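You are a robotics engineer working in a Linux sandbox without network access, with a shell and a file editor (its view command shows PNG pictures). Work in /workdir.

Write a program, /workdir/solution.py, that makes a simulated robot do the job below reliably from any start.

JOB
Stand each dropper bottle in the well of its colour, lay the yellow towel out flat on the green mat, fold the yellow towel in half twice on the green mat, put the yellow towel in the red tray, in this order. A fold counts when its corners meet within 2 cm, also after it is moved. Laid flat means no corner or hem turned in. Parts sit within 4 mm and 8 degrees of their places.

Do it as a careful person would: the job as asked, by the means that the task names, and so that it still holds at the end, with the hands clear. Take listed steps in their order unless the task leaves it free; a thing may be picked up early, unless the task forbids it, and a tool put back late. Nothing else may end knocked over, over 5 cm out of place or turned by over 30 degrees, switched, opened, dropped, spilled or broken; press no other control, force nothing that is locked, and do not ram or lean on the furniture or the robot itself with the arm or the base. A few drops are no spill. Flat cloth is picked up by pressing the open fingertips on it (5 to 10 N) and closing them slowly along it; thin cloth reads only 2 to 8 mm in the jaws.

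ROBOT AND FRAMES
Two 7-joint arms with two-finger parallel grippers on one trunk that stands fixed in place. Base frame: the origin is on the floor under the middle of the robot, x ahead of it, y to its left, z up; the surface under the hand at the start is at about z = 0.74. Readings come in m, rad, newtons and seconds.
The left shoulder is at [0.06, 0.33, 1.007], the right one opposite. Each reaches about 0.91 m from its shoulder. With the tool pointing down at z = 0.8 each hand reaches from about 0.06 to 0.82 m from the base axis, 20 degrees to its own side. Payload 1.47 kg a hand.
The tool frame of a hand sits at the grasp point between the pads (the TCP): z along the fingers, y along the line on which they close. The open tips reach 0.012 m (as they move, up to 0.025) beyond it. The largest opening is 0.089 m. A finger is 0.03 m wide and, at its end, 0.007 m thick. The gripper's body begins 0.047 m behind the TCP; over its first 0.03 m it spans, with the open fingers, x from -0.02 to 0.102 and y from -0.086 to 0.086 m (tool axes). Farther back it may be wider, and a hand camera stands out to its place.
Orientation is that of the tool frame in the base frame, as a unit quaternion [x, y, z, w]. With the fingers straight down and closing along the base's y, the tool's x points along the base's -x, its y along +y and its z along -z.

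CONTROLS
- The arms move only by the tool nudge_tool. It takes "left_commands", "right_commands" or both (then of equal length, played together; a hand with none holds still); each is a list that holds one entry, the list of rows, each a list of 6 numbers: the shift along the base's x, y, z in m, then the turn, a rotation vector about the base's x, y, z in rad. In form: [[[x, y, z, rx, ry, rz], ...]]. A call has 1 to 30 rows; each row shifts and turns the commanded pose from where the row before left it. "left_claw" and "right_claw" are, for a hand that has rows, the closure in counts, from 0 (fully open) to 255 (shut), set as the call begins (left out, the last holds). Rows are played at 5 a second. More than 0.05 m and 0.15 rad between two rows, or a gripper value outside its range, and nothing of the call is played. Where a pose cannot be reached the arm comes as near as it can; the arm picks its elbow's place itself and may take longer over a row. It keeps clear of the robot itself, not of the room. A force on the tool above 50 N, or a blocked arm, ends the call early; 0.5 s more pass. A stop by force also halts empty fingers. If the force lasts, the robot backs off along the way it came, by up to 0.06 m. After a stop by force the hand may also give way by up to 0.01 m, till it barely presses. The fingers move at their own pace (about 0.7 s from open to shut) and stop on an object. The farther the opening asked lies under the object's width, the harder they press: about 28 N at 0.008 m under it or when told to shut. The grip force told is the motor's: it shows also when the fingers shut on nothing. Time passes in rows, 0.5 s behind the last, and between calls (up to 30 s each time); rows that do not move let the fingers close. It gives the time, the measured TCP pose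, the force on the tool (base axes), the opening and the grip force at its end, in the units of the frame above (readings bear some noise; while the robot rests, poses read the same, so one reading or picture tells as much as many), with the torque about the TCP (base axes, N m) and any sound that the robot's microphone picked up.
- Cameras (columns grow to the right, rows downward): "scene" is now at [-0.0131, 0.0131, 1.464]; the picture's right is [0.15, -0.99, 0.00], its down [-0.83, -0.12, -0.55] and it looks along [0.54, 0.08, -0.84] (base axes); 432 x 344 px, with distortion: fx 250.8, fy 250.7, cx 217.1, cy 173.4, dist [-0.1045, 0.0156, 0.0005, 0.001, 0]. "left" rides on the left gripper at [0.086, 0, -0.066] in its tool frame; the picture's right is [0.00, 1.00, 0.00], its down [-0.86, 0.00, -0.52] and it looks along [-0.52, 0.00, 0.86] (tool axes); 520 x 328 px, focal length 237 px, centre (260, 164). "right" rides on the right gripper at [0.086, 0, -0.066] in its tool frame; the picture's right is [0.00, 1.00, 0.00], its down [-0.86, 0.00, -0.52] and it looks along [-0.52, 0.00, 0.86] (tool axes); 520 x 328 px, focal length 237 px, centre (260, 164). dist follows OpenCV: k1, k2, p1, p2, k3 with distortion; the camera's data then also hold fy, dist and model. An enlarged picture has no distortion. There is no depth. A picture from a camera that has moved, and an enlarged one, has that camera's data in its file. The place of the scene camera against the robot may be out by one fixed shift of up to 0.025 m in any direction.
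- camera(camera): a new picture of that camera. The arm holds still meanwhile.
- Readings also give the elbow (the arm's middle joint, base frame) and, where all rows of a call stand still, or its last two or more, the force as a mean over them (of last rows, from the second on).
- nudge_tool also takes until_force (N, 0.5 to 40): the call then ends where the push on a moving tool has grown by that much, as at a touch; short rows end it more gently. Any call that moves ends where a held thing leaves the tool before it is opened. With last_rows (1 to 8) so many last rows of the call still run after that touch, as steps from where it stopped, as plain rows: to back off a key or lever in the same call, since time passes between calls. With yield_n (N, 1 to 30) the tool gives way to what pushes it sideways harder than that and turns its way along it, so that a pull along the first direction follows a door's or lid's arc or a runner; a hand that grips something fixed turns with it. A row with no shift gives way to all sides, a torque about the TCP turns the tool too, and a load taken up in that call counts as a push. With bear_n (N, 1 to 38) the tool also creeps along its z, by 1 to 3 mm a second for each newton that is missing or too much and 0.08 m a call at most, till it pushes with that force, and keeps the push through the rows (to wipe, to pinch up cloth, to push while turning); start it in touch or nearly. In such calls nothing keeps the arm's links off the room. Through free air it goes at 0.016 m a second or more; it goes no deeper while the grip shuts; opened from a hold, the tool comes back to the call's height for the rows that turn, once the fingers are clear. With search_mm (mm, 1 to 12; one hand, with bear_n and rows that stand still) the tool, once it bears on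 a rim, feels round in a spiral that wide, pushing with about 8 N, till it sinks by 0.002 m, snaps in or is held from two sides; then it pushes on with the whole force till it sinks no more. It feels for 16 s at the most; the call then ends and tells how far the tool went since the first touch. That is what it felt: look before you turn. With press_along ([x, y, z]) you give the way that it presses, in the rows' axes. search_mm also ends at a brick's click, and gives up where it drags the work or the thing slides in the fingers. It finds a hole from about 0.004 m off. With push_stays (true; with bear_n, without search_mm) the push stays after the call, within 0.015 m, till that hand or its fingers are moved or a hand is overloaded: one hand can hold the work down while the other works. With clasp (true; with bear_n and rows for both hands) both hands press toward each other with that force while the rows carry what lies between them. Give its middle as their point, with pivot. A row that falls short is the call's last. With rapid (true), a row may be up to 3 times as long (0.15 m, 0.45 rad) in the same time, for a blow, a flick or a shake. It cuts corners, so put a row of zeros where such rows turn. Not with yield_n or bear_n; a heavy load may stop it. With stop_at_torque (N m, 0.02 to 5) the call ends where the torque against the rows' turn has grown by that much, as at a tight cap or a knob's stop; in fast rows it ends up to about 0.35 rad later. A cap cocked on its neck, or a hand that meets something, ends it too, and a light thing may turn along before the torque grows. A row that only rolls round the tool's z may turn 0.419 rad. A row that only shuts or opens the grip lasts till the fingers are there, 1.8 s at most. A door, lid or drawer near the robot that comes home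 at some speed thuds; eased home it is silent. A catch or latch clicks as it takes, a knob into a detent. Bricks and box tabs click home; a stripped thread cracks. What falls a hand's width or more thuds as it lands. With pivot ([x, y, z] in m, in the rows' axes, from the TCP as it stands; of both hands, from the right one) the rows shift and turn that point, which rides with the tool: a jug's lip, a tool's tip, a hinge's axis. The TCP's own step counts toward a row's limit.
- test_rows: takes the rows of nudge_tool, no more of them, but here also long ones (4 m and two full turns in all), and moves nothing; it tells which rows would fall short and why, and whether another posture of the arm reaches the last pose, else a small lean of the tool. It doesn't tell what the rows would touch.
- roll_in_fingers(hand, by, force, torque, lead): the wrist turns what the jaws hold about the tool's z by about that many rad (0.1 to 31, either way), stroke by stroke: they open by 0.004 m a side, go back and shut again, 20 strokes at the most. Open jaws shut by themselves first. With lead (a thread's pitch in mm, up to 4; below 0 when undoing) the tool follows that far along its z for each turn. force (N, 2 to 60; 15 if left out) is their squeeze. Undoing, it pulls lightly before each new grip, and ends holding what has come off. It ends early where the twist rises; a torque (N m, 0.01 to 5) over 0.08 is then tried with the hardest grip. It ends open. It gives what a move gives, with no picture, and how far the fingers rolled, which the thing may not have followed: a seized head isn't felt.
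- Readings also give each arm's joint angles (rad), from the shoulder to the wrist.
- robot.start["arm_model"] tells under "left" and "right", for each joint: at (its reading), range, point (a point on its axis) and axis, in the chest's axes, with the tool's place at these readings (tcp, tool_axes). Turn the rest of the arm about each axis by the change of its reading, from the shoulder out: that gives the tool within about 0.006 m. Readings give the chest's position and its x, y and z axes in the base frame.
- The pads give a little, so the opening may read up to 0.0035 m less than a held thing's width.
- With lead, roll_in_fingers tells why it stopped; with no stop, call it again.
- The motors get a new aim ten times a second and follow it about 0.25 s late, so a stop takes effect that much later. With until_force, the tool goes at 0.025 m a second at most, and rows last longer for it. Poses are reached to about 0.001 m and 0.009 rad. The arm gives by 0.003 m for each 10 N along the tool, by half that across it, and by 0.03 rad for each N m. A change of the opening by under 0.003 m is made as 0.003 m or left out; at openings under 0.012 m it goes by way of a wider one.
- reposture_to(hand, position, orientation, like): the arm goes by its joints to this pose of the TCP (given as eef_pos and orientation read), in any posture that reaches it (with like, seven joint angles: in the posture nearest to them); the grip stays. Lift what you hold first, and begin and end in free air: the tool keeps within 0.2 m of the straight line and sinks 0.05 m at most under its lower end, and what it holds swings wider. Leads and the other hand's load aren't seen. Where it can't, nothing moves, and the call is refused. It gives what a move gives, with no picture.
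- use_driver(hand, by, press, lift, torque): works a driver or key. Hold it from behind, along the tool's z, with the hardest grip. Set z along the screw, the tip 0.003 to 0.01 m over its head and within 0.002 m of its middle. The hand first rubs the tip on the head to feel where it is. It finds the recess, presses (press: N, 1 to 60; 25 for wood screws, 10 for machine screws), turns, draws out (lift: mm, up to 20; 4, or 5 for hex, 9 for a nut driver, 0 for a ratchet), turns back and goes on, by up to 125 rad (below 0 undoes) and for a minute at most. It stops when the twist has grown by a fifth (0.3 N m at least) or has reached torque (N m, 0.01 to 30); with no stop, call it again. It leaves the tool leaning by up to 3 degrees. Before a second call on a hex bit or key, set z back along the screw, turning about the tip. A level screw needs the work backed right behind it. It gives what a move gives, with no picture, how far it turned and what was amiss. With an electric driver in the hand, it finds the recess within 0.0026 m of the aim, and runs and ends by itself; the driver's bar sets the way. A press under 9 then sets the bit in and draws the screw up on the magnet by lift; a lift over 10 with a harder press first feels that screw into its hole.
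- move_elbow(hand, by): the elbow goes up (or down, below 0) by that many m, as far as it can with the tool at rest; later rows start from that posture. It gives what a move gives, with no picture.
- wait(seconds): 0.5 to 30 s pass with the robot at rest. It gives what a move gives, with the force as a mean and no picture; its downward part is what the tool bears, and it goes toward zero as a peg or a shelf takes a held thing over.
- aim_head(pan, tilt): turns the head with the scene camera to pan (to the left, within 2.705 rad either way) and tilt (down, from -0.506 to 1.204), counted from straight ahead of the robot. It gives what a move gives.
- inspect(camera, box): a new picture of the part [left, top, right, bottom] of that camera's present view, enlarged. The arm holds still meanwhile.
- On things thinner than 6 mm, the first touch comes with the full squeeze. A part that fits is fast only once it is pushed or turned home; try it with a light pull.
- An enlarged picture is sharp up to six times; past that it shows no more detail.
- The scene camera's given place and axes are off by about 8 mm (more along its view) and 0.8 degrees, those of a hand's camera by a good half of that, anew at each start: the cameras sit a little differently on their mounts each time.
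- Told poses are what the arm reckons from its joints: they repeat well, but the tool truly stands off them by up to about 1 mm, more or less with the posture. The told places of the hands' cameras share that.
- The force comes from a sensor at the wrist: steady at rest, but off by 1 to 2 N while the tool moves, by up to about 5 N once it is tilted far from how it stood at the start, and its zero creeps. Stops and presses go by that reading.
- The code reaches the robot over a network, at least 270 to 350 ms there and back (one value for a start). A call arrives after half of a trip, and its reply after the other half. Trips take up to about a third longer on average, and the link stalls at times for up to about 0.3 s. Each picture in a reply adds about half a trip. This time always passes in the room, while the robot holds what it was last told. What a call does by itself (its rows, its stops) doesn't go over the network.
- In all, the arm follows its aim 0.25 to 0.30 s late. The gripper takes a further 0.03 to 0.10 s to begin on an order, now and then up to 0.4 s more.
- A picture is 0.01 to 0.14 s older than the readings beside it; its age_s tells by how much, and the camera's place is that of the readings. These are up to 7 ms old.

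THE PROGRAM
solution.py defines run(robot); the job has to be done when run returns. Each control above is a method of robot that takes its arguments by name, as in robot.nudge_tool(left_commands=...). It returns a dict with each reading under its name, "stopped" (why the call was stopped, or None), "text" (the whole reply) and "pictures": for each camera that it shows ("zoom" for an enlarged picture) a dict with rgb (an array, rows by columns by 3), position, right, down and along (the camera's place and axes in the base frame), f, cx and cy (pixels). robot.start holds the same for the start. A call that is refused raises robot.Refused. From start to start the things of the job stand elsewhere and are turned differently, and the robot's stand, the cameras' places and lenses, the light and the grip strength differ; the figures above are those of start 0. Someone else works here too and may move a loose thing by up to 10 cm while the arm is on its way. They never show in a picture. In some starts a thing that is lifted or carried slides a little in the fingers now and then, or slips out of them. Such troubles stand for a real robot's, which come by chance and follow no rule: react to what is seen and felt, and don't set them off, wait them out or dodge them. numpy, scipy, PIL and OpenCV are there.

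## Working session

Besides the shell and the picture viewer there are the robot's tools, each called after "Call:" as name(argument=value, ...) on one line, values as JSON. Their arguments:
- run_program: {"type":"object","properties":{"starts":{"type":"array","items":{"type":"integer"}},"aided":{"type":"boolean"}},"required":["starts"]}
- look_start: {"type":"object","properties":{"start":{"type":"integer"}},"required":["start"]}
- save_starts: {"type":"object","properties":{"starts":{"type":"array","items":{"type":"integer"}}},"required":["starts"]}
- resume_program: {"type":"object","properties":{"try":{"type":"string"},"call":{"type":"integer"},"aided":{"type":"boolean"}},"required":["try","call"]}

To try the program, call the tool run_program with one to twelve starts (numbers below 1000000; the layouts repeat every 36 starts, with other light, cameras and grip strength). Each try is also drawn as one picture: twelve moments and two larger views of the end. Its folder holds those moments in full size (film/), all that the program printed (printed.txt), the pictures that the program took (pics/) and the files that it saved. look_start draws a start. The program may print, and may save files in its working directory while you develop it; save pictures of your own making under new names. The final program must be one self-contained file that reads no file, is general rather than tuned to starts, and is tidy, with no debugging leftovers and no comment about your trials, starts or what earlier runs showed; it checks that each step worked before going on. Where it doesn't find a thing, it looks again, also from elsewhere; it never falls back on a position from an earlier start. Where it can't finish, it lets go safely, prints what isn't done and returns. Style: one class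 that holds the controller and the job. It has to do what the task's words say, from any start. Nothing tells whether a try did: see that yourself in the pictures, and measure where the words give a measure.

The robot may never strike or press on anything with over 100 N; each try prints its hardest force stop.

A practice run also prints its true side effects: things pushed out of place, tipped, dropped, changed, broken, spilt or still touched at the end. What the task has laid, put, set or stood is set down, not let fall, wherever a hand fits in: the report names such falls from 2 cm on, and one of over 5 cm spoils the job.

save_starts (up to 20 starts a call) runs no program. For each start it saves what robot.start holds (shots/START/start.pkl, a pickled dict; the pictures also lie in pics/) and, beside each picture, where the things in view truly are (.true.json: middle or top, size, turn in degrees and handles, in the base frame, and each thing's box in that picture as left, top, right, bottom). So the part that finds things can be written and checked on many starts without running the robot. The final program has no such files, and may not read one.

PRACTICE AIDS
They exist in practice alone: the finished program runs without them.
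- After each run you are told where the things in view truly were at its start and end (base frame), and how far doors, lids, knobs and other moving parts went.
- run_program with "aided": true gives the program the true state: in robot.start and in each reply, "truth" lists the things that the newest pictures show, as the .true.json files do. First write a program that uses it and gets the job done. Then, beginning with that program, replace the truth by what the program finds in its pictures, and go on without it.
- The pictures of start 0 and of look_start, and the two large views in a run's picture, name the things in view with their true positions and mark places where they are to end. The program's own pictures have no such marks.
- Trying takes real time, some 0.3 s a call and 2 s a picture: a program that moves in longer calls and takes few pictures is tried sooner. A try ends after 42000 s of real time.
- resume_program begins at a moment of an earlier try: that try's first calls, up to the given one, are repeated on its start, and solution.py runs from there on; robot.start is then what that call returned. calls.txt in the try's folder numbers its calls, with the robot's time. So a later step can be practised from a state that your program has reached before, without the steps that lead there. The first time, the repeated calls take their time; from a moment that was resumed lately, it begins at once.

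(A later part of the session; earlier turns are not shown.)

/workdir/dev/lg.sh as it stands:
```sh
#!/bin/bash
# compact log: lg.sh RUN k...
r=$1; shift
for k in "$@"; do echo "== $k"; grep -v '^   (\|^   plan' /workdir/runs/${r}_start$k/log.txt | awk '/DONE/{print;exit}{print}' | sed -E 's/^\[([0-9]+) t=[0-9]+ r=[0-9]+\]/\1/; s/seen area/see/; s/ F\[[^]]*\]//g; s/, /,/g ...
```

Call:
run_program(starts=[3,22,15,19,25,27,29,35,33,14,13,21], aided=true)

```text
start 3: the program ran to its end; ended at 1175 s after 521 calls; force stops 0; side effects: none; picture: runs/029_start3/film.png
truly, at the start (base frame, m): red dropper bottle middle [0.637, 0.43, 0.778], turned 75.0 degrees; orange dropper bottle middle [0.332, 0.297, 0.778], turned -13.0 degrees; yellow dropper bottle middle [0.333, 0.414, 0.778], turned -136.0 degrees; green dropper bottle middle [0.337, 0.246, 0.778], turned 53.0 degrees; teal dropper bottle middle [0.525, 0.245, 0.778], turned 69.0 degrees; blue dropper bottle middle [0.337, 0.358, 0.778], turned 118.0 degrees; purple dropper bottle middle [0.514, 0.328, 0.778], turned -27.0 degrees; pink dropper bottle middle [0.391, 0.246, 0.778], turned 159.0 degrees; brown dropper bottle middle [0.464, 0.357, 0.778], turned 56.0 degrees; black dropper bottle middle [0.465, 0.283, 0.778], turned -74.0 degrees; white dropper bottle middle [0.466, 0.417, 0.778], turned -85.0 degrees; yellow towel middle [0.404, -0.219, 0.758], its own corners [[0.319, -0.287, 0.741], [0.387, -0.262, 0.741], [0.425, -0.241, 0.792], [0.327, -0.19, 0.755]], 19% lying open; green mat top [0.51, 0.025, 0.742], turned -90.0 degrees; red tray top [0.65, -0.285, 0.744], turned -90.0 degrees; bottle stand middle [0.63, 0.3, 0.767], turned -90.0 degrees
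truly, at the end (base frame, m): red dropper bottle middle [0.637, 0.43, 0.778], turned 75.0 degrees; orange dropper bottle middle [0.332, 0.297, 0.778], turned -13.0 degrees; yellow dropper bottle middle [0.333, 0.414, 0.778], turned -136.0 degrees; green dropper bottle middle [0.337, 0.246, 0.778], turned 53.0 degrees; teal dropper bottle middle [0.525, 0.245, 0.778], turned 69.0 degrees; blue dropper bottle middle [0.337, 0.358, 0.778], turned 118.0 degrees; purple dropper bottle middle [0.514, 0.328, 0.778], turned -27.0 degrees; pink dropper bottle middle [0.391, 0.246, 0.778], turned 159.0 degrees; brown dropper bottle middle [0.464, 0.357, 0.778], turned 56.0 degrees; black dropper bottle middle [0.465, 0.283, 0.778], turned -74.0 degrees; white dropper bottle middle [0.466, 0.417, 0.778], turned -85.0 degrees; yellow towel middle [0.546, 0.017, 0.748], its own corners [[0.659, -0.106, 0.743], [0.7, 0.139, 0.743], [0.422, 0.169, 0.743], [0.412, -0.095, 0.751]], 75% lying open; green mat top [0.51, 0.025, 0.742], turned -90.0 degrees; red tray top [0.65, -0.285, 0.744], turned -90.0 degrees; bottle stand middle [0.631, 0.306, 0.767], turned -89.0 degrees

start 22: the program ran to its end; ended at 1181 s after 539 calls; force stops 0; side effects: none; picture: runs/029_start22/film.png
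truly, at the start (base frame, m): red dropper bottle middle [0.462, 0.299, 0.778], turned -60.0 degrees; orange dropper bottle middle [0.48, 0.392, 0.778], turned -153.0 degrees; yellow dropper bottle middle [0.531, 0.444, 0.778], turned 1.0 degrees; green dropper bottle middle [0.614, 0.386, 0.778], turned 17.0 degrees; teal dropper bottle middle [0.429, 0.375, 0.778], turned -116.0 degrees; blue dropper bottle middle [0.473, 0.492, 0.778], turned -152.0 degrees; purple dropper bottle middle [0.581, 0.454, 0.778], turned -67.0 degrees; pink dropper bottle middle [0.409, 0.303, 0.778], turned -36.0 degrees; brown dropper bottle middle [0.549, 0.382, 0.778], turned -4.0 degrees; black dropper bottle middle [0.559, 0.288, 0.778], turned -23.0 degrees; white dropper bottle middle [0.435, 0.439, 0.778], turned -74.0 degrees; yellow towel middle [0.513, -0.241, 0.757], its own corners [[0.415, -0.29, 0.741], [0.488, -0.283, 0.741], [0.521, -0.235, 0.778], [0.426, -0.201, 0.741]], 22% lying open; green mat top [0.61, 0.075, 0.742], turned -90.0 degrees; red tray top [0.787, -0.269, 0.744], turned -116.0 degrees; bottle stand middle [0.73, 0.35, 0.767], turned -90.0 degrees; red tray middle [0.787, -0.269, 0.754], turned -116.0 degrees
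truly, at the end (base frame, m): red dropper bottle middle [0.462, 0.299, 0.778], turned -60.0 degrees; orange dropper bottle middle [0.48, 0.392, 0.778], turned -153.0 degrees; yellow dropper bottle middle [0.531, 0.444, 0.778], turned 1.0 degrees; green dropper bottle middle [0.614, 0.386, 0.778], turned 17.0 degrees; teal dropper bottle middle [0.429, 0.375, 0.778], turned -116.0 degrees; blue dropper bottle middle [0.473, 0.492, 0.778], turned -152.0 degrees; purple dropper bottle middle [0.581, 0.454, 0.778], turned -67.0 degrees; pink dropper bottle middle [0.409, 0.303, 0.778], turned -36.0 degrees; brown dropper bottle middle [0.549, 0.382, 0.778], turned -4.0 degrees; black dropper bottle middle [0.559, 0.288, 0.778], turned -23.0 degrees; white dropper bottle middle [0.435, 0.439, 0.778], turned -74.0 degrees; yellow towel middle [0.627, 0.075, 0.744], its own corners [[0.747, 0.223, 0.743], [0.487, 0.217, 0.743], [0.482, -0.072, 0.743], [0.718, -0.069, 0.746]], 89% lying open; green mat top [0.61, 0.075, 0.742], turned -90.0 degrees; red tray top [0.787, -0.269, 0.744], turned -116.0 degrees

start 15: the program ran to its end; ended at 1233 s after 565 calls; force stops 1, the hardest at 74 N; side effects: none; picture: runs/029_start15/film.png
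truly, at the start (base frame, m): red dropper bottle middle [0.415, 0.256, 0.778], turned -91.0 degrees; orange dropper bottle middle [0.401, 0.307, 0.778], turned -140.0 degrees; yellow dropper bottle middle [0.488, 0.374, 0.778], turned -167.0 degrees; green dropper bottle middle [0.344, 0.306, 0.778], turned -163.0 degrees; teal dropper bottle middle [0.467, 0.311, 0.778], turned 9.0 degrees; blue dropper bottle middle [0.5, 0.437, 0.778], turned 84.0 degrees; purple dropper bottle middle [0.365, 0.37, 0.778], turned 4.0 degrees; pink dropper bottle middle [0.354, 0.242, 0.778], turned -135.0 degrees; brown dropper bottle middle [0.376, 0.439, 0.778], turned 47.0 degrees; black dropper bottle middle [0.298, 0.288, 0.778], turned -178.0 degrees; white dropper bottle middle [0.319, 0.431, 0.778], turned -18.0 degrees; yellow towel middle [0.389, -0.285, 0.761], its own corners [[0.341, -0.391, 0.745], [0.399, -0.349, 0.741], [0.402, -0.236, 0.741], [0.286, -0.3, 0.756]], 19% lying open; green mat top [0.51, 0.025, 0.742], turned -90.0 degrees; red tray top [0.725, -0.293, 0.744], turned -92.0 degrees; bottle stand middle [0.63, 0.3, 0.767], turned -90.0 degrees; red tray middle [0.725, -0.293, 0.754], turned -92.0 degrees
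truly, at the end (base frame, m): red dropper bottle middle [0.415, 0.256, 0.778], turned -91.0 degrees; orange dropper bottle middle [0.401, 0.307, 0.778], turned -140.0 degrees; yellow dropper bottle middle [0.488, 0.374, 0.778], turned -167.0 degrees; green dropper bottle middle [0.344, 0.306, 0.778], turned -163.0 degrees; teal dropper bottle middle [0.467, 0.311, 0.778], turned 9.0 degrees; blue dropper bottle middle [0.5, 0.437, 0.778], turned 84.0 degrees; purple dropper bottle middle [0.365, 0.37, 0.778], turned 4.0 degrees; pink dropper bottle middle [0.354, 0.242, 0.778], turned -135.0 degrees; brown dropper bottle middle [0.376, 0.439, 0.778], turned 47.0 degrees; black dropper bottle middle [0.298, 0.288, 0.778], turned -178.0 degrees; white dropper bottle middle [0.319, 0.431, 0.778], turned -18.0 degrees; yellow towel middle [0.489, 0.002, 0.75], its own corners [[0.388, 0.132, 0.743], [0.383, -0.107, 0.743], [0.572, -0.124, 0.743], [0.622, 0.123, 0.743]], 66% lying open; green mat top [0.51, 0.025, 0.742], turned -90.0 degrees; red tray top [0.725, -0.293, 0.744], turned -92.0 degrees; bottle stand middle [0.63, 0.3, 0.767], turned -90.0 degrees

start 19: the program ran to its end; ended at 1312 s after 567 calls; force stops 0; side effects: none; picture: runs/029_start19/film.png
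truly, at the start (base frame, m): red dropper bottle middle [0.513, 0.408, 0.778], turned -6.0 degrees; orange dropper bottle middle [0.735, 0.475, 0.778], turned -103.0 degrees; yellow dropper bottle middle [0.572, 0.295, 0.778], turned 176.0 degrees; green dropper bottle middle [0.625, 0.367, 0.778], turned -50.0 degrees; teal dropper bottle middle [0.512, 0.341, 0.778], turned -105.0 degrees; blue dropper bottle middle [0.491, 0.497, 0.778], turned 50.0 degrees; purple dropper bottle middle [0.572, 0.363, 0.778], turned -33.0 degrees; pink dropper bottle middle [0.565, 0.423, 0.778], turned 72.0 degrees; brown dropper bottle middle [0.451, 0.41, 0.778], turned 106.0 degrees; black dropper bottle middle [0.521, 0.29, 0.778], turned -116.0 degrees; white dropper bottle middle [0.687, 0.473, 0.778], turned 154.0 degrees; yellow towel middle [0.509, -0.189, 0.756], its own corners [[0.448, -0.288, 0.741], [0.511, -0.251, 0.741], [0.505, -0.154, 0.758], [0.422, -0.208, 0.76]], 22% lying open; green mat top [0.61, 0.075, 0.742], turned -90.0 degrees; red tray top [0.806, -0.253, 0.744], turned -80.0 degrees
truly, at the end (base frame, m): red dropper bottle middle [0.513, 0.408, 0.778], turned -6.0 degrees; orange dropper bottle middle [0.735, 0.475, 0.778], turned -103.0 degrees; yellow dropper bottle middle [0.572, 0.295, 0.778], turned 176.0 degrees; green dropper bottle middle [0.625, 0.367, 0.778], turned -50.0 degrees; teal dropper bottle middle [0.512, 0.341, 0.778], turned -105.0 degrees; blue dropper bottle middle [0.491, 0.497, 0.778], turned 50.0 degrees; purple dropper bottle middle [0.572, 0.363, 0.778], turned -33.0 degrees; pink dropper bottle middle [0.565, 0.423, 0.778], turned 72.0 degrees; brown dropper bottle middle [0.451, 0.41, 0.778], turned 106.0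 degrees; black dropper bottle middle [0.521, 0.29, 0.778], turned -116.0 degrees; white dropper bottle middle [0.687, 0.473, 0.778], turned 154.0 degrees; yellow towel middle [0.578, 0.093, 0.752], its own corners [[0.681, 0.177, 0.743], [0.666, 0.166, 0.745], [0.438, 0.092, 0.744], [0.45, 0.105, 0.743]], 37% lying open; green mat top [0.61, 0.075, 0.742], turned -90.0 degrees; red tray top [0.806, -0.253, 0.744], turned -80.0 degrees

start 25: the program ran to its end; ended at 1248 s after 575 calls; force stops 0; side effects: none; picture: runs/029_start25/film.png
truly, at the start (base frame, m): red dropper bottle middle [0.631, 0.249, 0.778], turned 40.0 degrees; orange dropper bottle middle [0.485, 0.372, 0.778], turned -96.0 degrees; yellow dropper bottle middle [0.613, 0.364, 0.778], turned 25.0 degrees; green dropper bottle middle [0.544, 0.337, 0.778], turned 16.0 degrees; teal dropper bottle middle [0.547, 0.253, 0.778], turned 17.0 degrees; blue dropper bottle middle [0.74, 0.414, 0.778], turned -88.0 degrees; purple dropper bottle middle [0.463, 0.309, 0.778], turned 77.0 degrees; pink dropper bottle middle [0.418, 0.325, 0.778], turned -3.0 degrees; brown dropper bottle middle [0.564, 0.416, 0.778], turned 103.0 degrees; black dropper bottle middle [0.417, 0.369, 0.778], turned -179.0 degrees; white dropper bottle middle [0.665, 0.433, 0.778], turned 14.0 degrees; yellow towel middle [0.505, -0.243, 0.76], its own corners [[0.45, -0.342, 0.742], [0.51, -0.301, 0.743], [0.508, -0.198, 0.741], [0.443, -0.206, 0.742]], 18% lying open; green mat top [0.61, 0.025, 0.742], turned -90.0 degrees; red tray top [0.801, -0.301, 0.744], turned -93.0 degrees; bottle stand middle [0.73, 0.3, 0.767], turned -90.0 degrees
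truly, at the end (base frame, m): red dropper bottle middle [0.631, 0.249, 0.778], turned 40.0 degrees; orange dropper bottle middle [0.485, 0.372, 0.778], turned -96.0 degrees; yellow dropper bottle middle [0.613, 0.364, 0.778], turned 25.0 degrees; green dropper bottle middle [0.544, 0.337, 0.778], turned 16.0 degrees; teal dropper bottle middle [0.547, 0.253, 0.778], turned 17.0 degrees; blue dropper bottle middle [0.74, 0.414, 0.778], turned -88.0 degrees; purple dropper bottle middle [0.463, 0.309, 0.778], turned 77.0 degrees; pink dropper bottle middle [0.418, 0.325, 0.778], turned -3.0 degrees; brown dropper bottle middle [0.564, 0.416, 0.778], turned 103.0 degrees; black dropper bottle middle [0.417, 0.369, 0.778], turned -179.0 degrees; white dropper bottle middle [0.665, 0.433, 0.778], turned 14.0 degrees; yellow towel middle [0.562, 0.017, 0.747], its own corners [[0.508, -0.107, 0.756], [0.667, -0.145, 0.743], [0.715, 0.146, 0.743], [0.429, 0.165, 0.743]], 80% lying open; green mat top [0.61, 0.025, 0.742], turned -90.0 degrees; red tray top [0.801, -0.301, 0.744], turned -93.0 degrees

start 27: the program ran to its end; ended at 1316 s after 597 calls; force stops 0; side effects: none; picture: runs/029_start27/film.png
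truly, at the start (base frame, m): red dropper bottle middle [0.502, 0.419, 0.778], turned 46.0 degrees; orange dropper bottle middle [0.428, 0.425, 0.778], turned 88.0 degrees; yellow dropper bottle middle [0.374, 0.344, 0.778], turned -133.0 degrees; green dropper bottle middle [0.668, 0.473, 0.778], turned 87.0 degrees; teal dropper bottle middle [0.52, 0.358, 0.778], turned 151.0 degrees; blue dropper bottle middle [0.559, 0.477, 0.778], turned -139.0 degrees; purple dropper bottle middle [0.534, 0.309, 0.778], turned -114.0 degrees; pink dropper bottle middle [0.425, 0.363, 0.778], turned 136.0 degrees; brown dropper bottle middle [0.572, 0.39, 0.778], turned 145.0 degrees; black dropper bottle middle [0.436, 0.484, 0.778], turned -108.0 degrees; white dropper bottle middle [0.378, 0.437, 0.778], turned -53.0 degrees; yellow towel middle [0.446, -0.206, 0.759], its own corners [[0.366, -0.288, 0.742], [0.431, -0.263, 0.741], [0.459, -0.165, 0.756], [0.347, -0.188, 0.76]], 20% lying open; green mat top [0.56, 0.075, 0.742], turned -90.0 degrees; red tray top [0.703, -0.245, 0.744], turned -89.0 degrees; bottle stand middle [0.68, 0.35, 0.767], turned -90.0 degrees
truly, at the end (base frame, m): red dropper bottle middle [0.502, 0.419, 0.778], turned 46.0 degrees; orange dropper bottle middle [0.428, 0.425, 0.778], turned 88.0 degrees; yellow dropper bottle middle [0.374, 0.344, 0.778], turned -133.0 degrees; green dropper bottle middle [0.668, 0.473, 0.778], turned 87.0 degrees; teal dropper bottle middle [0.52, 0.358, 0.778], turned 151.0 degrees; blue dropper bottle middle [0.559, 0.477, 0.778], turned -139.0 degrees; purple dropper bottle middle [0.534, 0.309, 0.778], turned -114.0 degrees; pink dropper bottle middle [0.425, 0.363, 0.778], turned 136.0 degrees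; brown dropper bottle middle [0.572, 0.39, 0.778], turned 145.0 degrees; black dropper bottle middle [0.436, 0.484, 0.778], turned -108.0 degrees; white dropper bottle middle [0.378, 0.437, 0.778], turned -53.0 degrees; yellow towel middle [0.528, 0.082, 0.745], its own corners [[0.377, -0.056, 0.743], [0.42, 0.226, 0.743], [0.666, 0.223, 0.746], [0.671, -0.067, 0.743]], 91% lying open; green mat top [0.56, 0.075, 0.742], turned -90.0 degrees; red tray top [0.703, -0.245, 0.744], turned -89.0 degrees

start 29: the program ran to its end; ended at 1191 s after 536 calls; force stops 2, the hardest at 74 N; side effects: none; picture: runs/029_start29/film.png
truly, at the start (base frame, m): red dropper bottle middle [0.615, 0.406, 0.778], turned 104.0 degrees; orange dropper bottle middle [0.751, 0.443, 0.778], turned -4.0 degrees; yellow dropper bottle middle [0.527, 0.267, 0.778], turned 90.0 degrees; green dropper bottle middle [0.463, 0.247, 0.778], turned -72.0 degrees; teal dropper bottle middle [0.548, 0.34, 0.778], turned -17.0 degrees; blue dropper bottle middle [0.454, 0.33, 0.778], turned 173.0 degrees; purple dropper bottle middle [0.584, 0.282, 0.778], turned -171.0 degrees; pink dropper bottle middle [0.422, 0.397, 0.778], turned -99.0 degrees; brown dropper bottle middle [0.408, 0.196, 0.778], turned -73.0 degrees; black dropper bottle middle [0.625, 0.33, 0.778], turned 82.0 degrees; white dropper bottle middle [0.504, 0.418, 0.778], turned 31.0 degrees; yellow towel middle [0.493, -0.236, 0.76], its own corners [[0.419, -0.321, 0.741], [0.482, -0.295, 0.741], [0.498, -0.193, 0.741], [0.395, -0.213, 0.765]], 19% lying open; green mat top [0.61, 0.025, 0.742], turned -90.0 degrees; red tray top [0.761, -0.315, 0.744], turned -82.0 degrees; bottle stand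 middle [0.73, 0.3, 0.767], turned -90.0 degrees
truly, at the end (base frame, m): red dropper bottle middle [0.615, 0.406, 0.778], turned 104.0 degrees; orange dropper bottle middle [0.751, 0.443, 0.778], turned -4.0 degrees; yellow dropper bottle middle [0.527, 0.267, 0.778], turned 90.0 degrees; green dropper bottle middle [0.463, 0.247, 0.778], turned -72.0 degrees; teal dropper bottle middle [0.548, 0.34, 0.778], turned -17.0 degrees; blue dropper bottle middle [0.454, 0.33, 0.778], turned 173.0 degrees; purple dropper bottle middle [0.584, 0.282, 0.778], turned -171.0 degrees; pink dropper bottle middle [0.422, 0.397, 0.778], turned -99.0 degrees; brown dropper bottle middle [0.406, 0.198, 0.778], turned -75.0 degrees; black dropper bottle middle [0.625, 0.33, 0.778], turned 82.0 degrees; white dropper bottle middle [0.504, 0.418, 0.778], turned 31.0 degrees; yellow towel middle [0.613, 0.067, 0.754], its own corners [[0.576, 0.112, 0.743], [0.532, 0.115, 0.743], [0.582, 0.083, 0.743], [0.581, 0.112, 0.743]], 24% lying open; green mat top [0.61, 0.025, 0.742], turned -90.0 degrees; red tray top [0.761, -0.315, 0.744], turned -82.0 degrees

start 35: the program ran to its end; ended at 1403 s after 667 calls; force stops 0; side effects: none; picture: runs/029_start35/film.png
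truly, at the start (base frame, m): red dropper bottle middle [0.417, 0.382, 0.778], turned -3.0 degrees; orange dropper bottle middle [0.555, 0.297, 0.778], turned 124.0 degrees; yellow dropper bottle middle [0.605, 0.37, 0.778], turned 117.0 degrees; green dropper bottle middle [0.493, 0.416, 0.778], turned 90.0 degrees; teal dropper bottle middle [0.624, 0.299, 0.778], turned 78.0 degrees; blue dropper bottle middle [0.473, 0.268, 0.778], turned 13.0 degrees; purple dropper bottle middle [0.425, 0.252, 0.778], turned 17.0 degrees; pink dropper bottle middle [0.582, 0.239, 0.778], turned 118.0 degrees; brown dropper bottle middle [0.608, 0.416, 0.778], turned -177.0 degrees; black dropper bottle middle [0.428, 0.431, 0.778], turned 62.0 degrees; white dropper bottle middle [0.555, 0.364, 0.778], turned 166.0 degrees; yellow towel middle [0.505, -0.241, 0.756], its own corners [[0.462, -0.352, 0.741], [0.52, -0.31, 0.741], [0.491, -0.189, 0.741], [0.409, -0.266, 0.743]], 24% lying open; green mat top [0.61, 0.025, 0.742], turned -90.0 degrees; red tray top [0.824, -0.297, 0.744], turned -64.0 degrees
truly, at the end (base frame, m): red dropper bottle middle [0.417, 0.382, 0.778], turned -3.0 degrees; orange dropper bottle middle [0.555, 0.297, 0.778], turned 124.0 degrees; yellow dropper bottle middle [0.605, 0.37, 0.778], turned 117.0 degrees; green dropper bottle middle [0.493, 0.416, 0.778], turned 90.0 degrees; teal dropper bottle middle [0.624, 0.299, 0.778], turned 78.0 degrees; blue dropper bottle middle [0.473, 0.268, 0.778], turned 13.0 degrees; purple dropper bottle middle [0.425, 0.252, 0.778], turned 17.0 degrees; pink dropper bottle middle [0.582, 0.239, 0.778], turned 118.0 degrees; brown dropper bottle middle [0.608, 0.416, 0.778], turned -177.0 degrees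; black dropper bottle middle [0.428, 0.431, 0.778], turned 62.0 degrees; white dropper bottle middle [0.555, 0.364, 0.778], turned 166.0 degrees; yellow towel middle [0.641, 0.018, 0.746], its own corners [[0.501, -0.119, 0.745], [0.707, -0.105, 0.748], [0.785, 0.145, 0.743], [0.52, 0.176, 0.743]], 81% lying open; green mat top [0.61, 0.025, 0.742], turned -90.0 degrees; red tray top [0.824, -0.297, 0.744], turned -64.0 degrees

start 33: the program ran to its end; ended at 800 s after 381 calls; force stops 1, the hardest at 50 N; side effects: none; picture: runs/029_start33/film.png
truly, at the start (base frame, m): red dropper bottle middle [0.572, 0.274, 0.778], turned 107.0 degrees; orange dropper bottle middle [0.555, 0.4, 0.778], turned 176.0 degrees; yellow dropper bottle middle [0.674, 0.336, 0.778], turned 95.0 degrees; green dropper bottle middle [0.667, 0.225, 0.778], turned 124.0 degrees; teal dropper bottle middle [0.452, 0.182, 0.778], turned -62.0 degrees; blue dropper bottle middle [0.485, 0.247, 0.778], turned 117.0 degrees; purple dropper bottle middle [0.626, 0.291, 0.778], turned -162.0 degrees; pink dropper bottle middle [0.737, 0.422, 0.778], turned 23.0 degrees; brown dropper bottle middle [0.481, 0.365, 0.778], turned -59.0 degrees; black dropper bottle middle [0.631, 0.4, 0.778], turned -171.0 degrees; white dropper bottle middle [0.548, 0.456, 0.778], turned 84.0 degrees; yellow towel middle [0.546, -0.278, 0.758], its own corners [[0.472, -0.356, 0.741], [0.538, -0.325, 0.741], [0.56, -0.288, 0.785], [0.438, -0.276, 0.758]], 20% lying open; green mat top [0.66, 0.025, 0.742], turned -90.0 degrees; red tray top [0.816, -0.295, 0.744], turned -84.0 degrees
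truly, at the end (base frame, m): red dropper bottle middle [0.827, 0.363, 0.818], turned 105.0 degrees; orange dropper bottle middle [0.826, 0.32, 0.818], turned -118.0 degrees; yellow dropper bottle middle [0.826, 0.279, 0.818], turned 99.0 degrees; green dropper bottle middle [0.826, 0.237, 0.818], turned 124.0 degrees; teal dropper bottle middle [0.78, 0.363, 0.802], turned -33.0 degrees; blue dropper bottle middle [0.78, 0.321, 0.802], turned 25.0 degrees; purple dropper bottle middle [0.78, 0.279, 0.802], turned -162.0 degrees; pink dropper bottle middle [0.825, 0.458, 0.752], turned 5.0 degrees; brown dropper bottle middle [0.734, 0.342, 0.786], turned -60.0 degrees; black dropper bottle middle [0.734, 0.3, 0.786], turned 90.0 degrees; white dropper bottle middle [0.734, 0.257, 0.786], turned 39.0 degrees; yellow towel middle [0.546, -0.278, 0.758], its own corners [[0.472, -0.356, 0.741], [0.538, -0.325, 0.741], [0.56, -0.288, 0.785], [0.438, -0.276, 0.758]], 20% lying open; green mat top [0.66, 0.025, 0.742], turned -90.0 degrees; red tray top [0.816, -0.295, 0.744], turned -84.0 degrees; bottle stand middle [0.78, 0.3, 0.767], turned -90.0 degrees

start 14: the program ran to its end; ended at 1689 s after 869 calls; force stops 1, the hardest at 123 N; side effects: none; picture: runs/029_start14/film.png
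truly, at the start (base frame, m): red dropper bottle middle [0.358, 0.354, 0.778], turned -98.0 degrees; orange dropper bottle middle [0.41, 0.363, 0.778], turned 123.0 degrees; yellow dropper bottle middle [0.324, 0.398, 0.778], turned -77.0 degrees; green dropper bottle middle [0.207, 0.187, 0.778], turned 109.0 degrees; teal dropper bottle middle [0.256, 0.422, 0.778], turned 94.0 degrees; blue dropper bottle middle [0.229, 0.242, 0.778], turned -114.0 degrees; purple dropper bottle middle [0.281, 0.274, 0.778], turned 23.0 degrees; pink dropper bottle middle [0.226, 0.371, 0.778], turned 128.0 degrees; brown dropper bottle middle [0.329, 0.268, 0.778], turned -6.0 degrees; black dropper bottle middle [0.298, 0.339, 0.778], turned -64.0 degrees; white dropper bottle middle [0.376, 0.42, 0.778], turned -127.0 degrees; yellow towel middle [0.302, -0.298, 0.763], its own corners [[0.248, -0.404, 0.741], [0.316, -0.358, 0.746], [0.308, -0.25, 0.741], [0.205, -0.321, 0.78]], 19% lying open; green mat top [0.41, 0.025, 0.742], turned -90.0 degrees; red tray top [0.573, -0.305, 0.744], turned -104.0 degrees; bottle stand middle [0.53, 0.3, 0.767], turned -90.0 degrees; red tray middle [0.573, -0.305, 0.754], turned -104.0 degrees
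truly, at the end (base frame, m): red dropper bottle middle [0.576, 0.363, 0.818], turned -53.0 degrees; orange dropper bottle middle [0.577, 0.321, 0.818], turned -156.0 degrees; yellow dropper bottle middle [0.576, 0.279, 0.818], turned -78.0 degrees; green dropper bottle middle [0.576, 0.237, 0.818], turned -48.0 degrees; teal dropper bottle middle [0.53, 0.363, 0.802], turned 144.0 degrees; blue dropper bottle middle [0.53, 0.321, 0.802], turned 154.0 degrees; purple dropper bottle middle [0.53, 0.279, 0.802], turned 24.0 degrees; pink dropper bottle middle [0.53, 0.237, 0.802], turned 109.0 degrees; brown dropper bottle middle [0.484, 0.342, 0.786], turned -9.0 degrees; black dropper bottle middle [0.484, 0.3, 0.786], turned -155.0 degrees; white dropper bottle middle [0.485, 0.258, 0.786], turned -100.0 degrees; yellow towel middle [0.398, 0.006, 0.747], its own corners [[0.308, 0.15, 0.746], [0.253, -0.118, 0.748], [0.507, -0.154, 0.747], [0.553, 0.135, 0.745]], 79% lying open; green mat top [0.41, 0.025, 0.742], turned -90.0 degrees; bottle stand middle [0.53, 0.3, 0.767], turned -90.0 degrees

start 13: the program ran to its end; ended at 1810 s after 918 calls; force stops 0; side effects: none; picture: runs/029_start13/film.png
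truly, at the start (base frame, m): red dropper bottle middle [0.597, 0.308, 0.778], turned -44.0 degrees; orange dropper bottle middle [0.472, 0.395, 0.778], turned 26.0 degrees; yellow dropper bottle middle [0.623, 0.373, 0.778], turned -38.0 degrees; green dropper bottle middle [0.623, 0.489, 0.778], turned 30.0 degrees; teal dropper bottle middle [0.675, 0.34, 0.778], turned -117.0 degrees; blue dropper bottle middle [0.492, 0.302, 0.778], turned -127.0 degrees; purple dropper bottle middle [0.493, 0.471, 0.778], turned 89.0 degrees; pink dropper bottle middle [0.538, 0.376, 0.778], turned -64.0 degrees; brown dropper bottle middle [0.615, 0.426, 0.778], turned -27.0 degrees; black dropper bottle middle [0.567, 0.49, 0.778], turned 2.0 degrees; white dropper bottle middle [0.664, 0.425, 0.778], turned 143.0 degrees; yellow towel middle [0.568, -0.209, 0.757], its own corners [[0.484, -0.278, 0.741], [0.549, -0.254, 0.741], [0.61, -0.249, 0.744], [0.485, -0.185, 0.757]], 23% lying open; green mat top [0.66, 0.075, 0.742], turned -90.0 degrees; red tray top [0.877, -0.232, 0.744], turned -72.0 degrees
truly, at the end (base frame, m): red dropper bottle middle [0.826, 0.413, 0.818], turned -43.0 degrees; orange dropper bottle middle [0.826, 0.371, 0.818], turned -65.0 degrees; yellow dropper bottle middle [0.826, 0.329, 0.818], turned -67.0 degrees; green dropper bottle middle [0.826, 0.287, 0.818], turned 1.0 degrees; teal dropper bottle middle [0.78, 0.413, 0.802], turned 16.0 degrees; blue dropper bottle middle [0.78, 0.371, 0.802], turned 142.0 degrees; purple dropper bottle middle [0.78, 0.33, 0.802], turned -60.0 degrees; pink dropper bottle middle [0.78, 0.287, 0.802], turned 82.0 degrees; brown dropper bottle middle [0.734, 0.393, 0.786], turned -26.0 degrees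; black dropper bottle middle [0.734, 0.351, 0.786], turned -76.0 degrees; white dropper bottle middle [0.734, 0.309, 0.786], turned 143.0 degrees; yellow towel middle [0.878, -0.23, 0.749], its own corners [[0.949, -0.164, 0.745], [0.913, -0.139, 0.746], [0.909, -0.137, 0.749], [0.91, -0.134, 0.75]], 28% lying open; green mat top [0.66, 0.075, 0.742], turned -90.0 degrees; red tray top [0.877, -0.232, 0.744], turned -72.0 degrees; red tray middle [0.877, -0.232, 0.754], turned -72.0 degrees

start 21: the program ran to its end; ended at 688 s after 367 calls; force stops 0; side effects: none; picture: runs/029_start21/film.png
truly, at the start (base frame, m): red dropper bottle middle [0.466, 0.308, 0.778], turned 78.0 degrees; orange dropper bottle middle [0.487, 0.389, 0.778], turned 167.0 degrees; yellow dropper bottle middle [0.572, 0.308, 0.778], turned 18.0 degrees; green dropper bottle middle [0.422, 0.257, 0.778], turned 108.0 degrees; teal dropper bottle middle [0.597, 0.254, 0.778], turned -78.0 degrees; blue dropper bottle middle [0.736, 0.44, 0.778], turned 113.0 degrees; purple dropper bottle middle [0.564, 0.367, 0.778], turned 16.0 degrees; pink dropper bottle middle [0.627, 0.358, 0.778], turned -167.0 degrees; brown dropper bottle middle [0.433, 0.377, 0.778], turned 4.0 degrees; black dropper bottle middle [0.47, 0.248, 0.778], turned -177.0 degrees; white dropper bottle middle [0.513, 0.325, 0.778], turned -148.0 degrees; yellow towel middle [0.499, -0.229, 0.759], its own corners [[0.418, -0.311, 0.741], [0.481, -0.296, 0.742], [0.538, -0.167, 0.741], [0.401, -0.235, 0.765]], 22% lying open; green mat top [0.61, 0.025, 0.742], turned -90.0 degrees; red tray top [0.756, -0.298, 0.744], turned -86.0 degrees
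truly, at the end (base frame, m): red dropper bottle middle [0.776, 0.363, 0.818], turned 106.0 degrees; orange dropper bottle middle [0.776, 0.321, 0.818], turned 168.0 degrees; yellow dropper bottle middle [0.776, 0.279, 0.818], turned -1.0 degrees; green dropper bottle middle [0.776, 0.237, 0.818], turned -164.0 degrees; teal dropper bottle middle [0.73, 0.363, 0.802], turned -78.0 degrees; blue dropper bottle middle [0.73, 0.321, 0.802], turned 83.0 degrees; purple dropper bottle middle [0.73, 0.279, 0.802], turned 146.0 degrees; pink dropper bottle middle [0.73, 0.238, 0.802], turned -168.0 degrees; brown dropper bottle middle [0.684, 0.342, 0.786], turned 4.0 degrees; black dropper bottle middle [0.683, 0.3, 0.786], turned -176.0 degrees; white dropper bottle middle [0.684, 0.258, 0.786], turned -148.0 degrees; yellow towel middle [0.499, -0.229, 0.759], its own corners [[0.418, -0.311, 0.741], [0.481, -0.296, 0.742], [0.538, -0.167, 0.741], [0.401, -0.235, 0.765]], 22% lying open; green mat top [0.61, 0.025, 0.742], turned -90.0 degrees; red tray top [0.756, -0.298, 0.744], turned -86.0 degrees; bottle stand middle [0.73, 0.3, 0.767], turned -90.0 degrees
```

```bash
cd /workdir; W=125 dev/lg.sh 029 3 22 15 | grep -v '  p {' | head -150
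```

```text
== 3
31 survey True [0.51,0.025] 0.473 -0.228
34 tray True [0.65,-0.284] [0.65,-0.285,0.744]
37 see 0.0158 at [-0.105,-0.246] [161,97,148,97] s25.5 b2.93 | open 0.19 gaps [67,72,95,98,117,126]
38 SPREAD c97 a3 apart 0.203 way -1.0
47   give up | l [0.447,-0.187,0.777] w0.0036 | r [0.346,-0.242,0.774] w0.0051
50   spread FAILED | l [0.447,-0.184,0.937] w0.0496 | r [0.345,-0.242,0.938] w0.0496
56 see 0.0145 at [-0.117,-0.249] [175,104,146,69] s22.3 b2.15 | open 0.18 gaps [56,87,91,104,112,121]
57 SPREAD c98 d1 apart 0.155 way 1.0
86 see 0.0221 at [-0.046,0.051] [165,90,211,66] s40.7 b2.84 | open 0.25 gaps [54,94,128,129,147,178]
87 SPREAD c42 a2 apart 0.208 way -1.0
118 see 0.0310 at [0.106,0.001] [147,274,58,247] s78.3 b3.06 | open 0.36 gaps [94,105,189,218,264,267]
119 SPREAD b1 a3 apart 0.267 way 1.0
149 see 0.0689 at [-0.024,0.007] [282,294,227,258] s26.2 b2.29 | open 0.78 gaps [213,269,285,296,372,378]
157 SLIDE True [0.06,0.0]
164 see 0.0776 at [0.021,0.007] [290,296,268,270] s32.0 b1.88 | open 0.88 gaps [262,269,293,296,395,395]
165 SPREAD c2 d1 apart 0.296 way -1.0
196 see 0.0787 at [0.039,-0.018] [243,280,292,294] s13.0 b1.94 | open 0.87 gaps [245,281,294,295,381,406]
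203 SLIDE True [-0.06,0.0]
208 see 0.0870 at [-0.004,-0.015] [290,285,293,295] s10.9 b1.87 | open 0.98 gaps [286,291,294,295,412,413]
222 IRON True
227 see 0.0761 at [0.002,-0.01] [285,294,265,274] s14.6 b1.93 | open 0.86 gaps [266,276,288,295,368,425]
228 SPREAD b1 a2 apart 0.274 way 1.0
256 see 0.0802 at [-0.04,0.002] [293,296,280,272] s31.5 b1.86 | open 0.9 gaps [275,280,294,297,398,412]
263 SLIDE True [0.06,0.0]
270 see 0.0877 at [0.008,0.003] [294,297,290,289] s3.1 b1.75 OPEN FLAT | open 0.99 gaps [290,292,296,296,412,419]
271 FOLD1
285   laid L0
290 see 0.0443 at [0.065,0.001] [143,301,142,295] s6.8 b1.85 est [3,8] | open 0.5 gaps [6,9,291,297,298,304]
291 FOLD2
305   ridge True calls 3 | l [0.583,0.026,0.796] w0.0097 | r [0.455,0.023,0.814] w0.0036
310   laid L1
317 see 0.0273 at [0.027,-0.032] [167,158,141,147] s44.1 b2.03 est [110] | open 0.32 gaps [4,33,76,79,106,110]
318 SPREAD b114 d130 apart 0.231 way 1.0
347 see 0.0252 at [-0.08,0.012] [81,187,123,219] s32.0 b1.99 | open 0.29 gaps [16,76,112,116,183,189]
348 SPREAD b2 d2 apart 0.187 way -1.0
379 see 0.0371 at [0.077,-0.001] [174,237,233,105] s29.3 b2.87 | open 0.42 gaps [57,219,221,221,235,269]
380 SPREAD c1 d21 apart 0.236 way 1.0
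409 see 0.0654 at [-0.022,-0.007] [229,256,295,242] s6.3 b2.28 | open 0.73 gaps [221,227,248,281,311,375]
410 SPREAD b2 a27 apart 0.256 way -1.0
419   give up | l [0.573,0.139,0.844] w0.0 | r [0.58,-0.091,0.841] w0.0025
426   spread FAILED | l [0.33,0.3,1.109] w0.05 | r [0.51,-0.084,0.938] w0.05
430 see 0.0490 at [-0.037,-0.006] [244,254,171,241] s23.4 b2.27 | open 0.55 gaps [164,236,237,260,307,320]
431 SPREAD b3 a3 apart 0.239 way -1.0
461 see 0.0654 at [0.029,0.016] [248,271,278,248] s15.9 b1.91 | open 0.74 gaps [251,252,261,275,348,386]
462 SPREAD c1 d17 apart 0.248 way 1.0
490 see 0.0580 at [-0.008,0.006] [233,266,258,233] s24.3 b1.88 | open 0.66 gaps [225,234,237,254,327,345]
491 SPREAD b2 a12 apart 0.266 way -1.0
521 see 0.0665 at [0.029,0.009] [277,260,246,264] s22.8 b1.85 | open 0.75 gaps [247,248,264,280,363,371]
521 HALT
== 22
29 survey True [0.61,0.075] 0.472 -0.225
33 tray True [0.788,-0.268] [0.787,-0.269,0.744]
37 see 0.0188 at [-0.097,-0.317] [166,124,133,104] s26.2 b2.97 | open 0.22 gaps [69,73,90,103,107,125]
38 SPREAD c94 d2 apart 0.179 way 1.0
72 see 0.0235 at [-0.111,-0.02] [144,158,108,205] s25.6 b1.91 | open 0.27 gaps [108,120,153,156,175,206]
73 SPREAD b2 a1 apart 0.156 way -1.0
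104 see 0.0268 at [0.064,-0.015] [162,183,135,211] s30.6 b2.79 | open 0.32 gaps [113,132,153,162,182,241]
105 SPREAD c94 d2 apart 0.230 way 1.0
136 see 0.0321 at [-0.074,0.009] [13,254,240,251] s30.0 b2.30 | open 0.38 gaps [137,161,166,221,229,259]
137 SPREAD c97 a2 apart 0.262 way -1.0
166 see 0.0485 at [0.063,0.02] [97,324,253,240] s13.7 b2.07 | open 0.56 gaps [102,143,237,250,251,357]
167 SPREAD d1 a3 apart 0.254 way 1.0
194 see 0.0646 at [-0.032,0.0] [276,301,183,265] s14.0 b1.86 | open 0.72 gaps [155,242,275,289,326,343]
195 SPREAD c1 b24 apart 0.301 way -1.0
205   give up | l [0.647,0.209,0.845] w0.0 | r [0.653,-0.06,0.842] w0.0029
213   spread FAILED | l [0.33,0.3,1.11] w0.0497 | r [0.61,-0.035,0.941] w0.05
217 see 0.0572 at [-0.032,0.003] [281,153,228,260] s39.2 b2.88 | open 0.64 gaps [98,248,253,262,282,329]
218 SPREAD d2 b30 apart 0.287 way 1.0
248 see 0.0401 at [-0.09,-0.007] [259,224,326,23] s40.6 b2.81 | open 0.46 gaps [38,167,202,273,282,295]
249 SPREAD d2 c2 apart 0.269 way -1.0
279 see 0.0497 at [0.028,-0.008] [260,222,270,134] s42.6 b2.31 | open 0.57 gaps [97,222,258,271,289,314]
280 SPREAD b1 c1 apart 0.270 way 1.0
309 see 0.0708 at [-0.043,0.006] [205,294,266,301] s9.1 b2.03 | open 0.8 gaps [167,265,284,295,297,407]
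317 SLIDE True [0.06,0.0]
322 see 0.0803 at [-0.001,0.004] [232,296,294,296] s17.0 b1.88 | open 0.91 gaps [221,276,290,295,338,419]
323 SPREAD a1 d6 apart 0.296 way -1.0
356 see 0.0761 at [-0.001,-0.018] [277,285,233,291] s10.6 b2.16 | open 0.86 gaps [246,262,279,292,342,415]
364 SLIDE True [-0.06,0.0]
369 see 0.0840 at [-0.047,-0.022] [284,275,279,293] s14.8 b1.98 | open 0.96 gaps [274,281,285,295,382,419]
376 SLIDE True [0.044,0.022]
381 see 0.0834 at [0.001,-0.011] [284,273,290,287] s21.5 b1.96 | open 0.95 gaps [271,285,290,290,387,416]
397 IRON True
403 see 0.0740 at [-0.023,0.019] [266,271,264,271] s12.6 b1.92 | open 0.84 gaps [263,269,271,273,369,392]
404 SPREAD b2 c3 apart 0.271 way 1.0
434 see 0.0709 at [-0.051,0.004] [256,294,258,264] s32.1 b2.05 | open 0.81 gaps [230,232,264,292,354,369]
441 SLIDE True [0.06,0.0]
446 see 0.0775 at [-0.003,0.007] [261,295,259,287] s3.6 b1.83 | open 0.86 gaps [232,232,287,295,370,375]
447 SPREAD a28 d29 apart 0.295 way -1.0
479 see 0.0742 at [0.03,-0.008] [260,274,262,292] s25.6 b2.07 | open 0.85 gaps [234,248,280,295,357,392]
487 SLIDE True [-0.06,0.0]
492 see 0.0819 at [-0.015,-0.007] [282,286,263,294] s6.7 b2.05 | open 0.93 gaps [236,285,289,295,366,414]
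493 SPREAD b2 c2 apart 0.294 way 1.0
525 see 0.0727 at [-0.036,-0.004] [240,293,263,275] s26.3 b2.00 | open 0.82 gaps [228,236,276,292,341,391]
533 SLIDE True [0.06,0.0]
539 see 0.0799 at [0.009,0.002] [273,294,262,287] s5.1 b1.95 | open 0.89 gaps [236,260,289,293,368,397]
539 HALT
== 15
29 survey True [0.51,0.026] 0.472 -0.227
33 tray True [0.729,-0.291] [0.725,-0.293,0.744]
36 see 0.0151 at [-0.123,-0.316] [170,61,193,101] s14.0 b2.31 | open 0.19 gaps [72,107,113,124,133,167]
37 SPREAD c72 d11 apart 0.184 way 1.0
48   give up | l [0.443,-0.259,0.864] w0.0036 | r [0.329,-0.314,0.869] w0.0
55   spread FAILED | l [0.506,0.141,0.942] w0.0504 | r [0.331,-0.4,1.109] w0.05
59 see 0.0216 at [-0.026,0.082] [90,205,105,167] s26.5 b2.69 | open 0.24 gaps [45,106,121,147,175,199]
60 SPREAD c22 a1 apart 0.219 way 1.0
89 see 0.0334 at [-0.086,-0.003] [241,231,64,319] s54.2 b2.09 | open 0.39 gaps [51,223,223,236,268,297]
90 SPREAD c23 b1 apart 0.243 way -1.0
123 see 0.0545 at [0.039,-0.006] [230,280,204,239] s22.0 b2.18 | open 0.62 gaps [202,208,212,255,277,369]
124 SPREAD a2 b3 apart 0.203 way 1.0
155 see 0.0576 at [-0.004,-0.025] [209,258,256,200] s16.9 b2.43 | open 0.65 gaps [193,199,250,256,292,337]
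156 SPREAD b2 c7 apart 0.256 way 1.0
186 see 0.0684 at [-0.05,-0.021] [207,295,250,292] s6.0 b2.22 | open 0.77 gaps [209,239,267,296,337,380]
193 SLIDE True [0.06,0.0]
198 see 0.0817 at [-0.012,-0.017] [252,296,284,294] s7.8 b1.96 | open 0.92 gaps [233,275,285,297,353,414]
199 SPREAD a0 d1 apart 0.297 way -1.0
227 see 0.0750 at [0.008,-0.003] [250,283,261,294] s9.7 b2.24 | open 0.84 gaps [235,254,284,292,370,385]
234 SLIDE True [-0.06,0.0]
239 see 0.0828 at [-0.036,-0.002] [286,292,269,294] s5.8 b1.87 | open 0.92 gaps [253,287,290,292,382,411]
247 SLIDE True [0.033,0.005]
252 see 0.0846 at [0.003,-0.007] [292,292,272,294] s7.7 b1.87 | open 0.95 gaps [258,291,291,294,389,412]
267 IRON True
274 see 0.0775 at [0.034,-0.029] [288,279,263,289] s10.9 b1.91 | open 0.87 gaps [250,280,291,292,381,405]
275 SPREAD b2 c1 apart 0.289 way 1.0
306 see 0.0684 at [-0.04,0.008] [243,294,214,285] s11.5 b1.87 | open 0.78 gaps [215,247,287,297,365,379]
314 SLIDE True [0.06,0.0]
319 see 0.0854 at [-0.009,0.007] [293,297,274,289] s7.2 b1.87 | open 0.97 gaps [274,290,296,298,401,417]
320 IRON False
320 SPREAD a1 d1 apart 0.296 way -1.0
350 see 0.0790 at [0.021,-0.024] [246,287,286,295] s10.4 b1.86 | open 0.89 gaps [249,285,290,296,382,408]
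357 SLIDE True [-0.06,0.0]
362 see 0.0881 at [-0.022,-0.018] [289,291,290,296] s6.9 b1.95 OPEN | open 0.99 gaps [289,291,293,296,411,415]
371 SLIDE True [0.022,0.018]
376 see 0.0860 at [0.007,-0.006] [290,293,279,293] s6.4 b1.96 | open 0.97 gaps [280,291,293,294,407,412]
392 IRON True
397 see 0.0787 at [0.012,-0.011] [282,283,266,290] s9.8 b1.97 | open 0.89 gaps [267,283,285,291,378,417]
398 SPREAD b2 c2 apart 0.289 way 1.0
428 see 0.0667 at [-0.006,-0.009] [239,294,224,271] s20.1 b2.18 | open 0.76 gaps [222,243,270,280,351,369]
429 SPREAD a1 b3 apart 0.241 way 1.0
458 see 0.0602 at [0.005,-0.013] [228,264,224,244] s33.5 b2.35 | open 0.68 gaps [220,222,236,254,324,335]
459 SPREAD d16 a9 apart 0.227 way 1.0
487 see 0.0778 at [-0.038,-0.003] [276,294,261,251] s13.0 b2.43 | open 0.88 gaps [229,250,276,294,352,385]
495 SLIDE True [0.06,0.0]
502 see 0.0842 at [0.012,-0.006] [289,298,291,253] s10.3 b2.23 | open 0.94 gaps [253,287,291,296,389,408]
503 IRON False
503 SPREAD c1 b5 apart 0.298 way -1.0
533 see 0.0665 at [0.037,0.002] [233,286,213,297] s14.4 b2.18 | open 0.75 gaps [207,234,281,281,334,378]
534 SPREAD a3 b10 apart 0.213 way 1.0
565 see 0.0586 at [-0.004,-0.017] [225,223,220,265] s20.9 b2.75 | open 0.66 gaps [190,234,239,252,315,332]
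565 HALT
```

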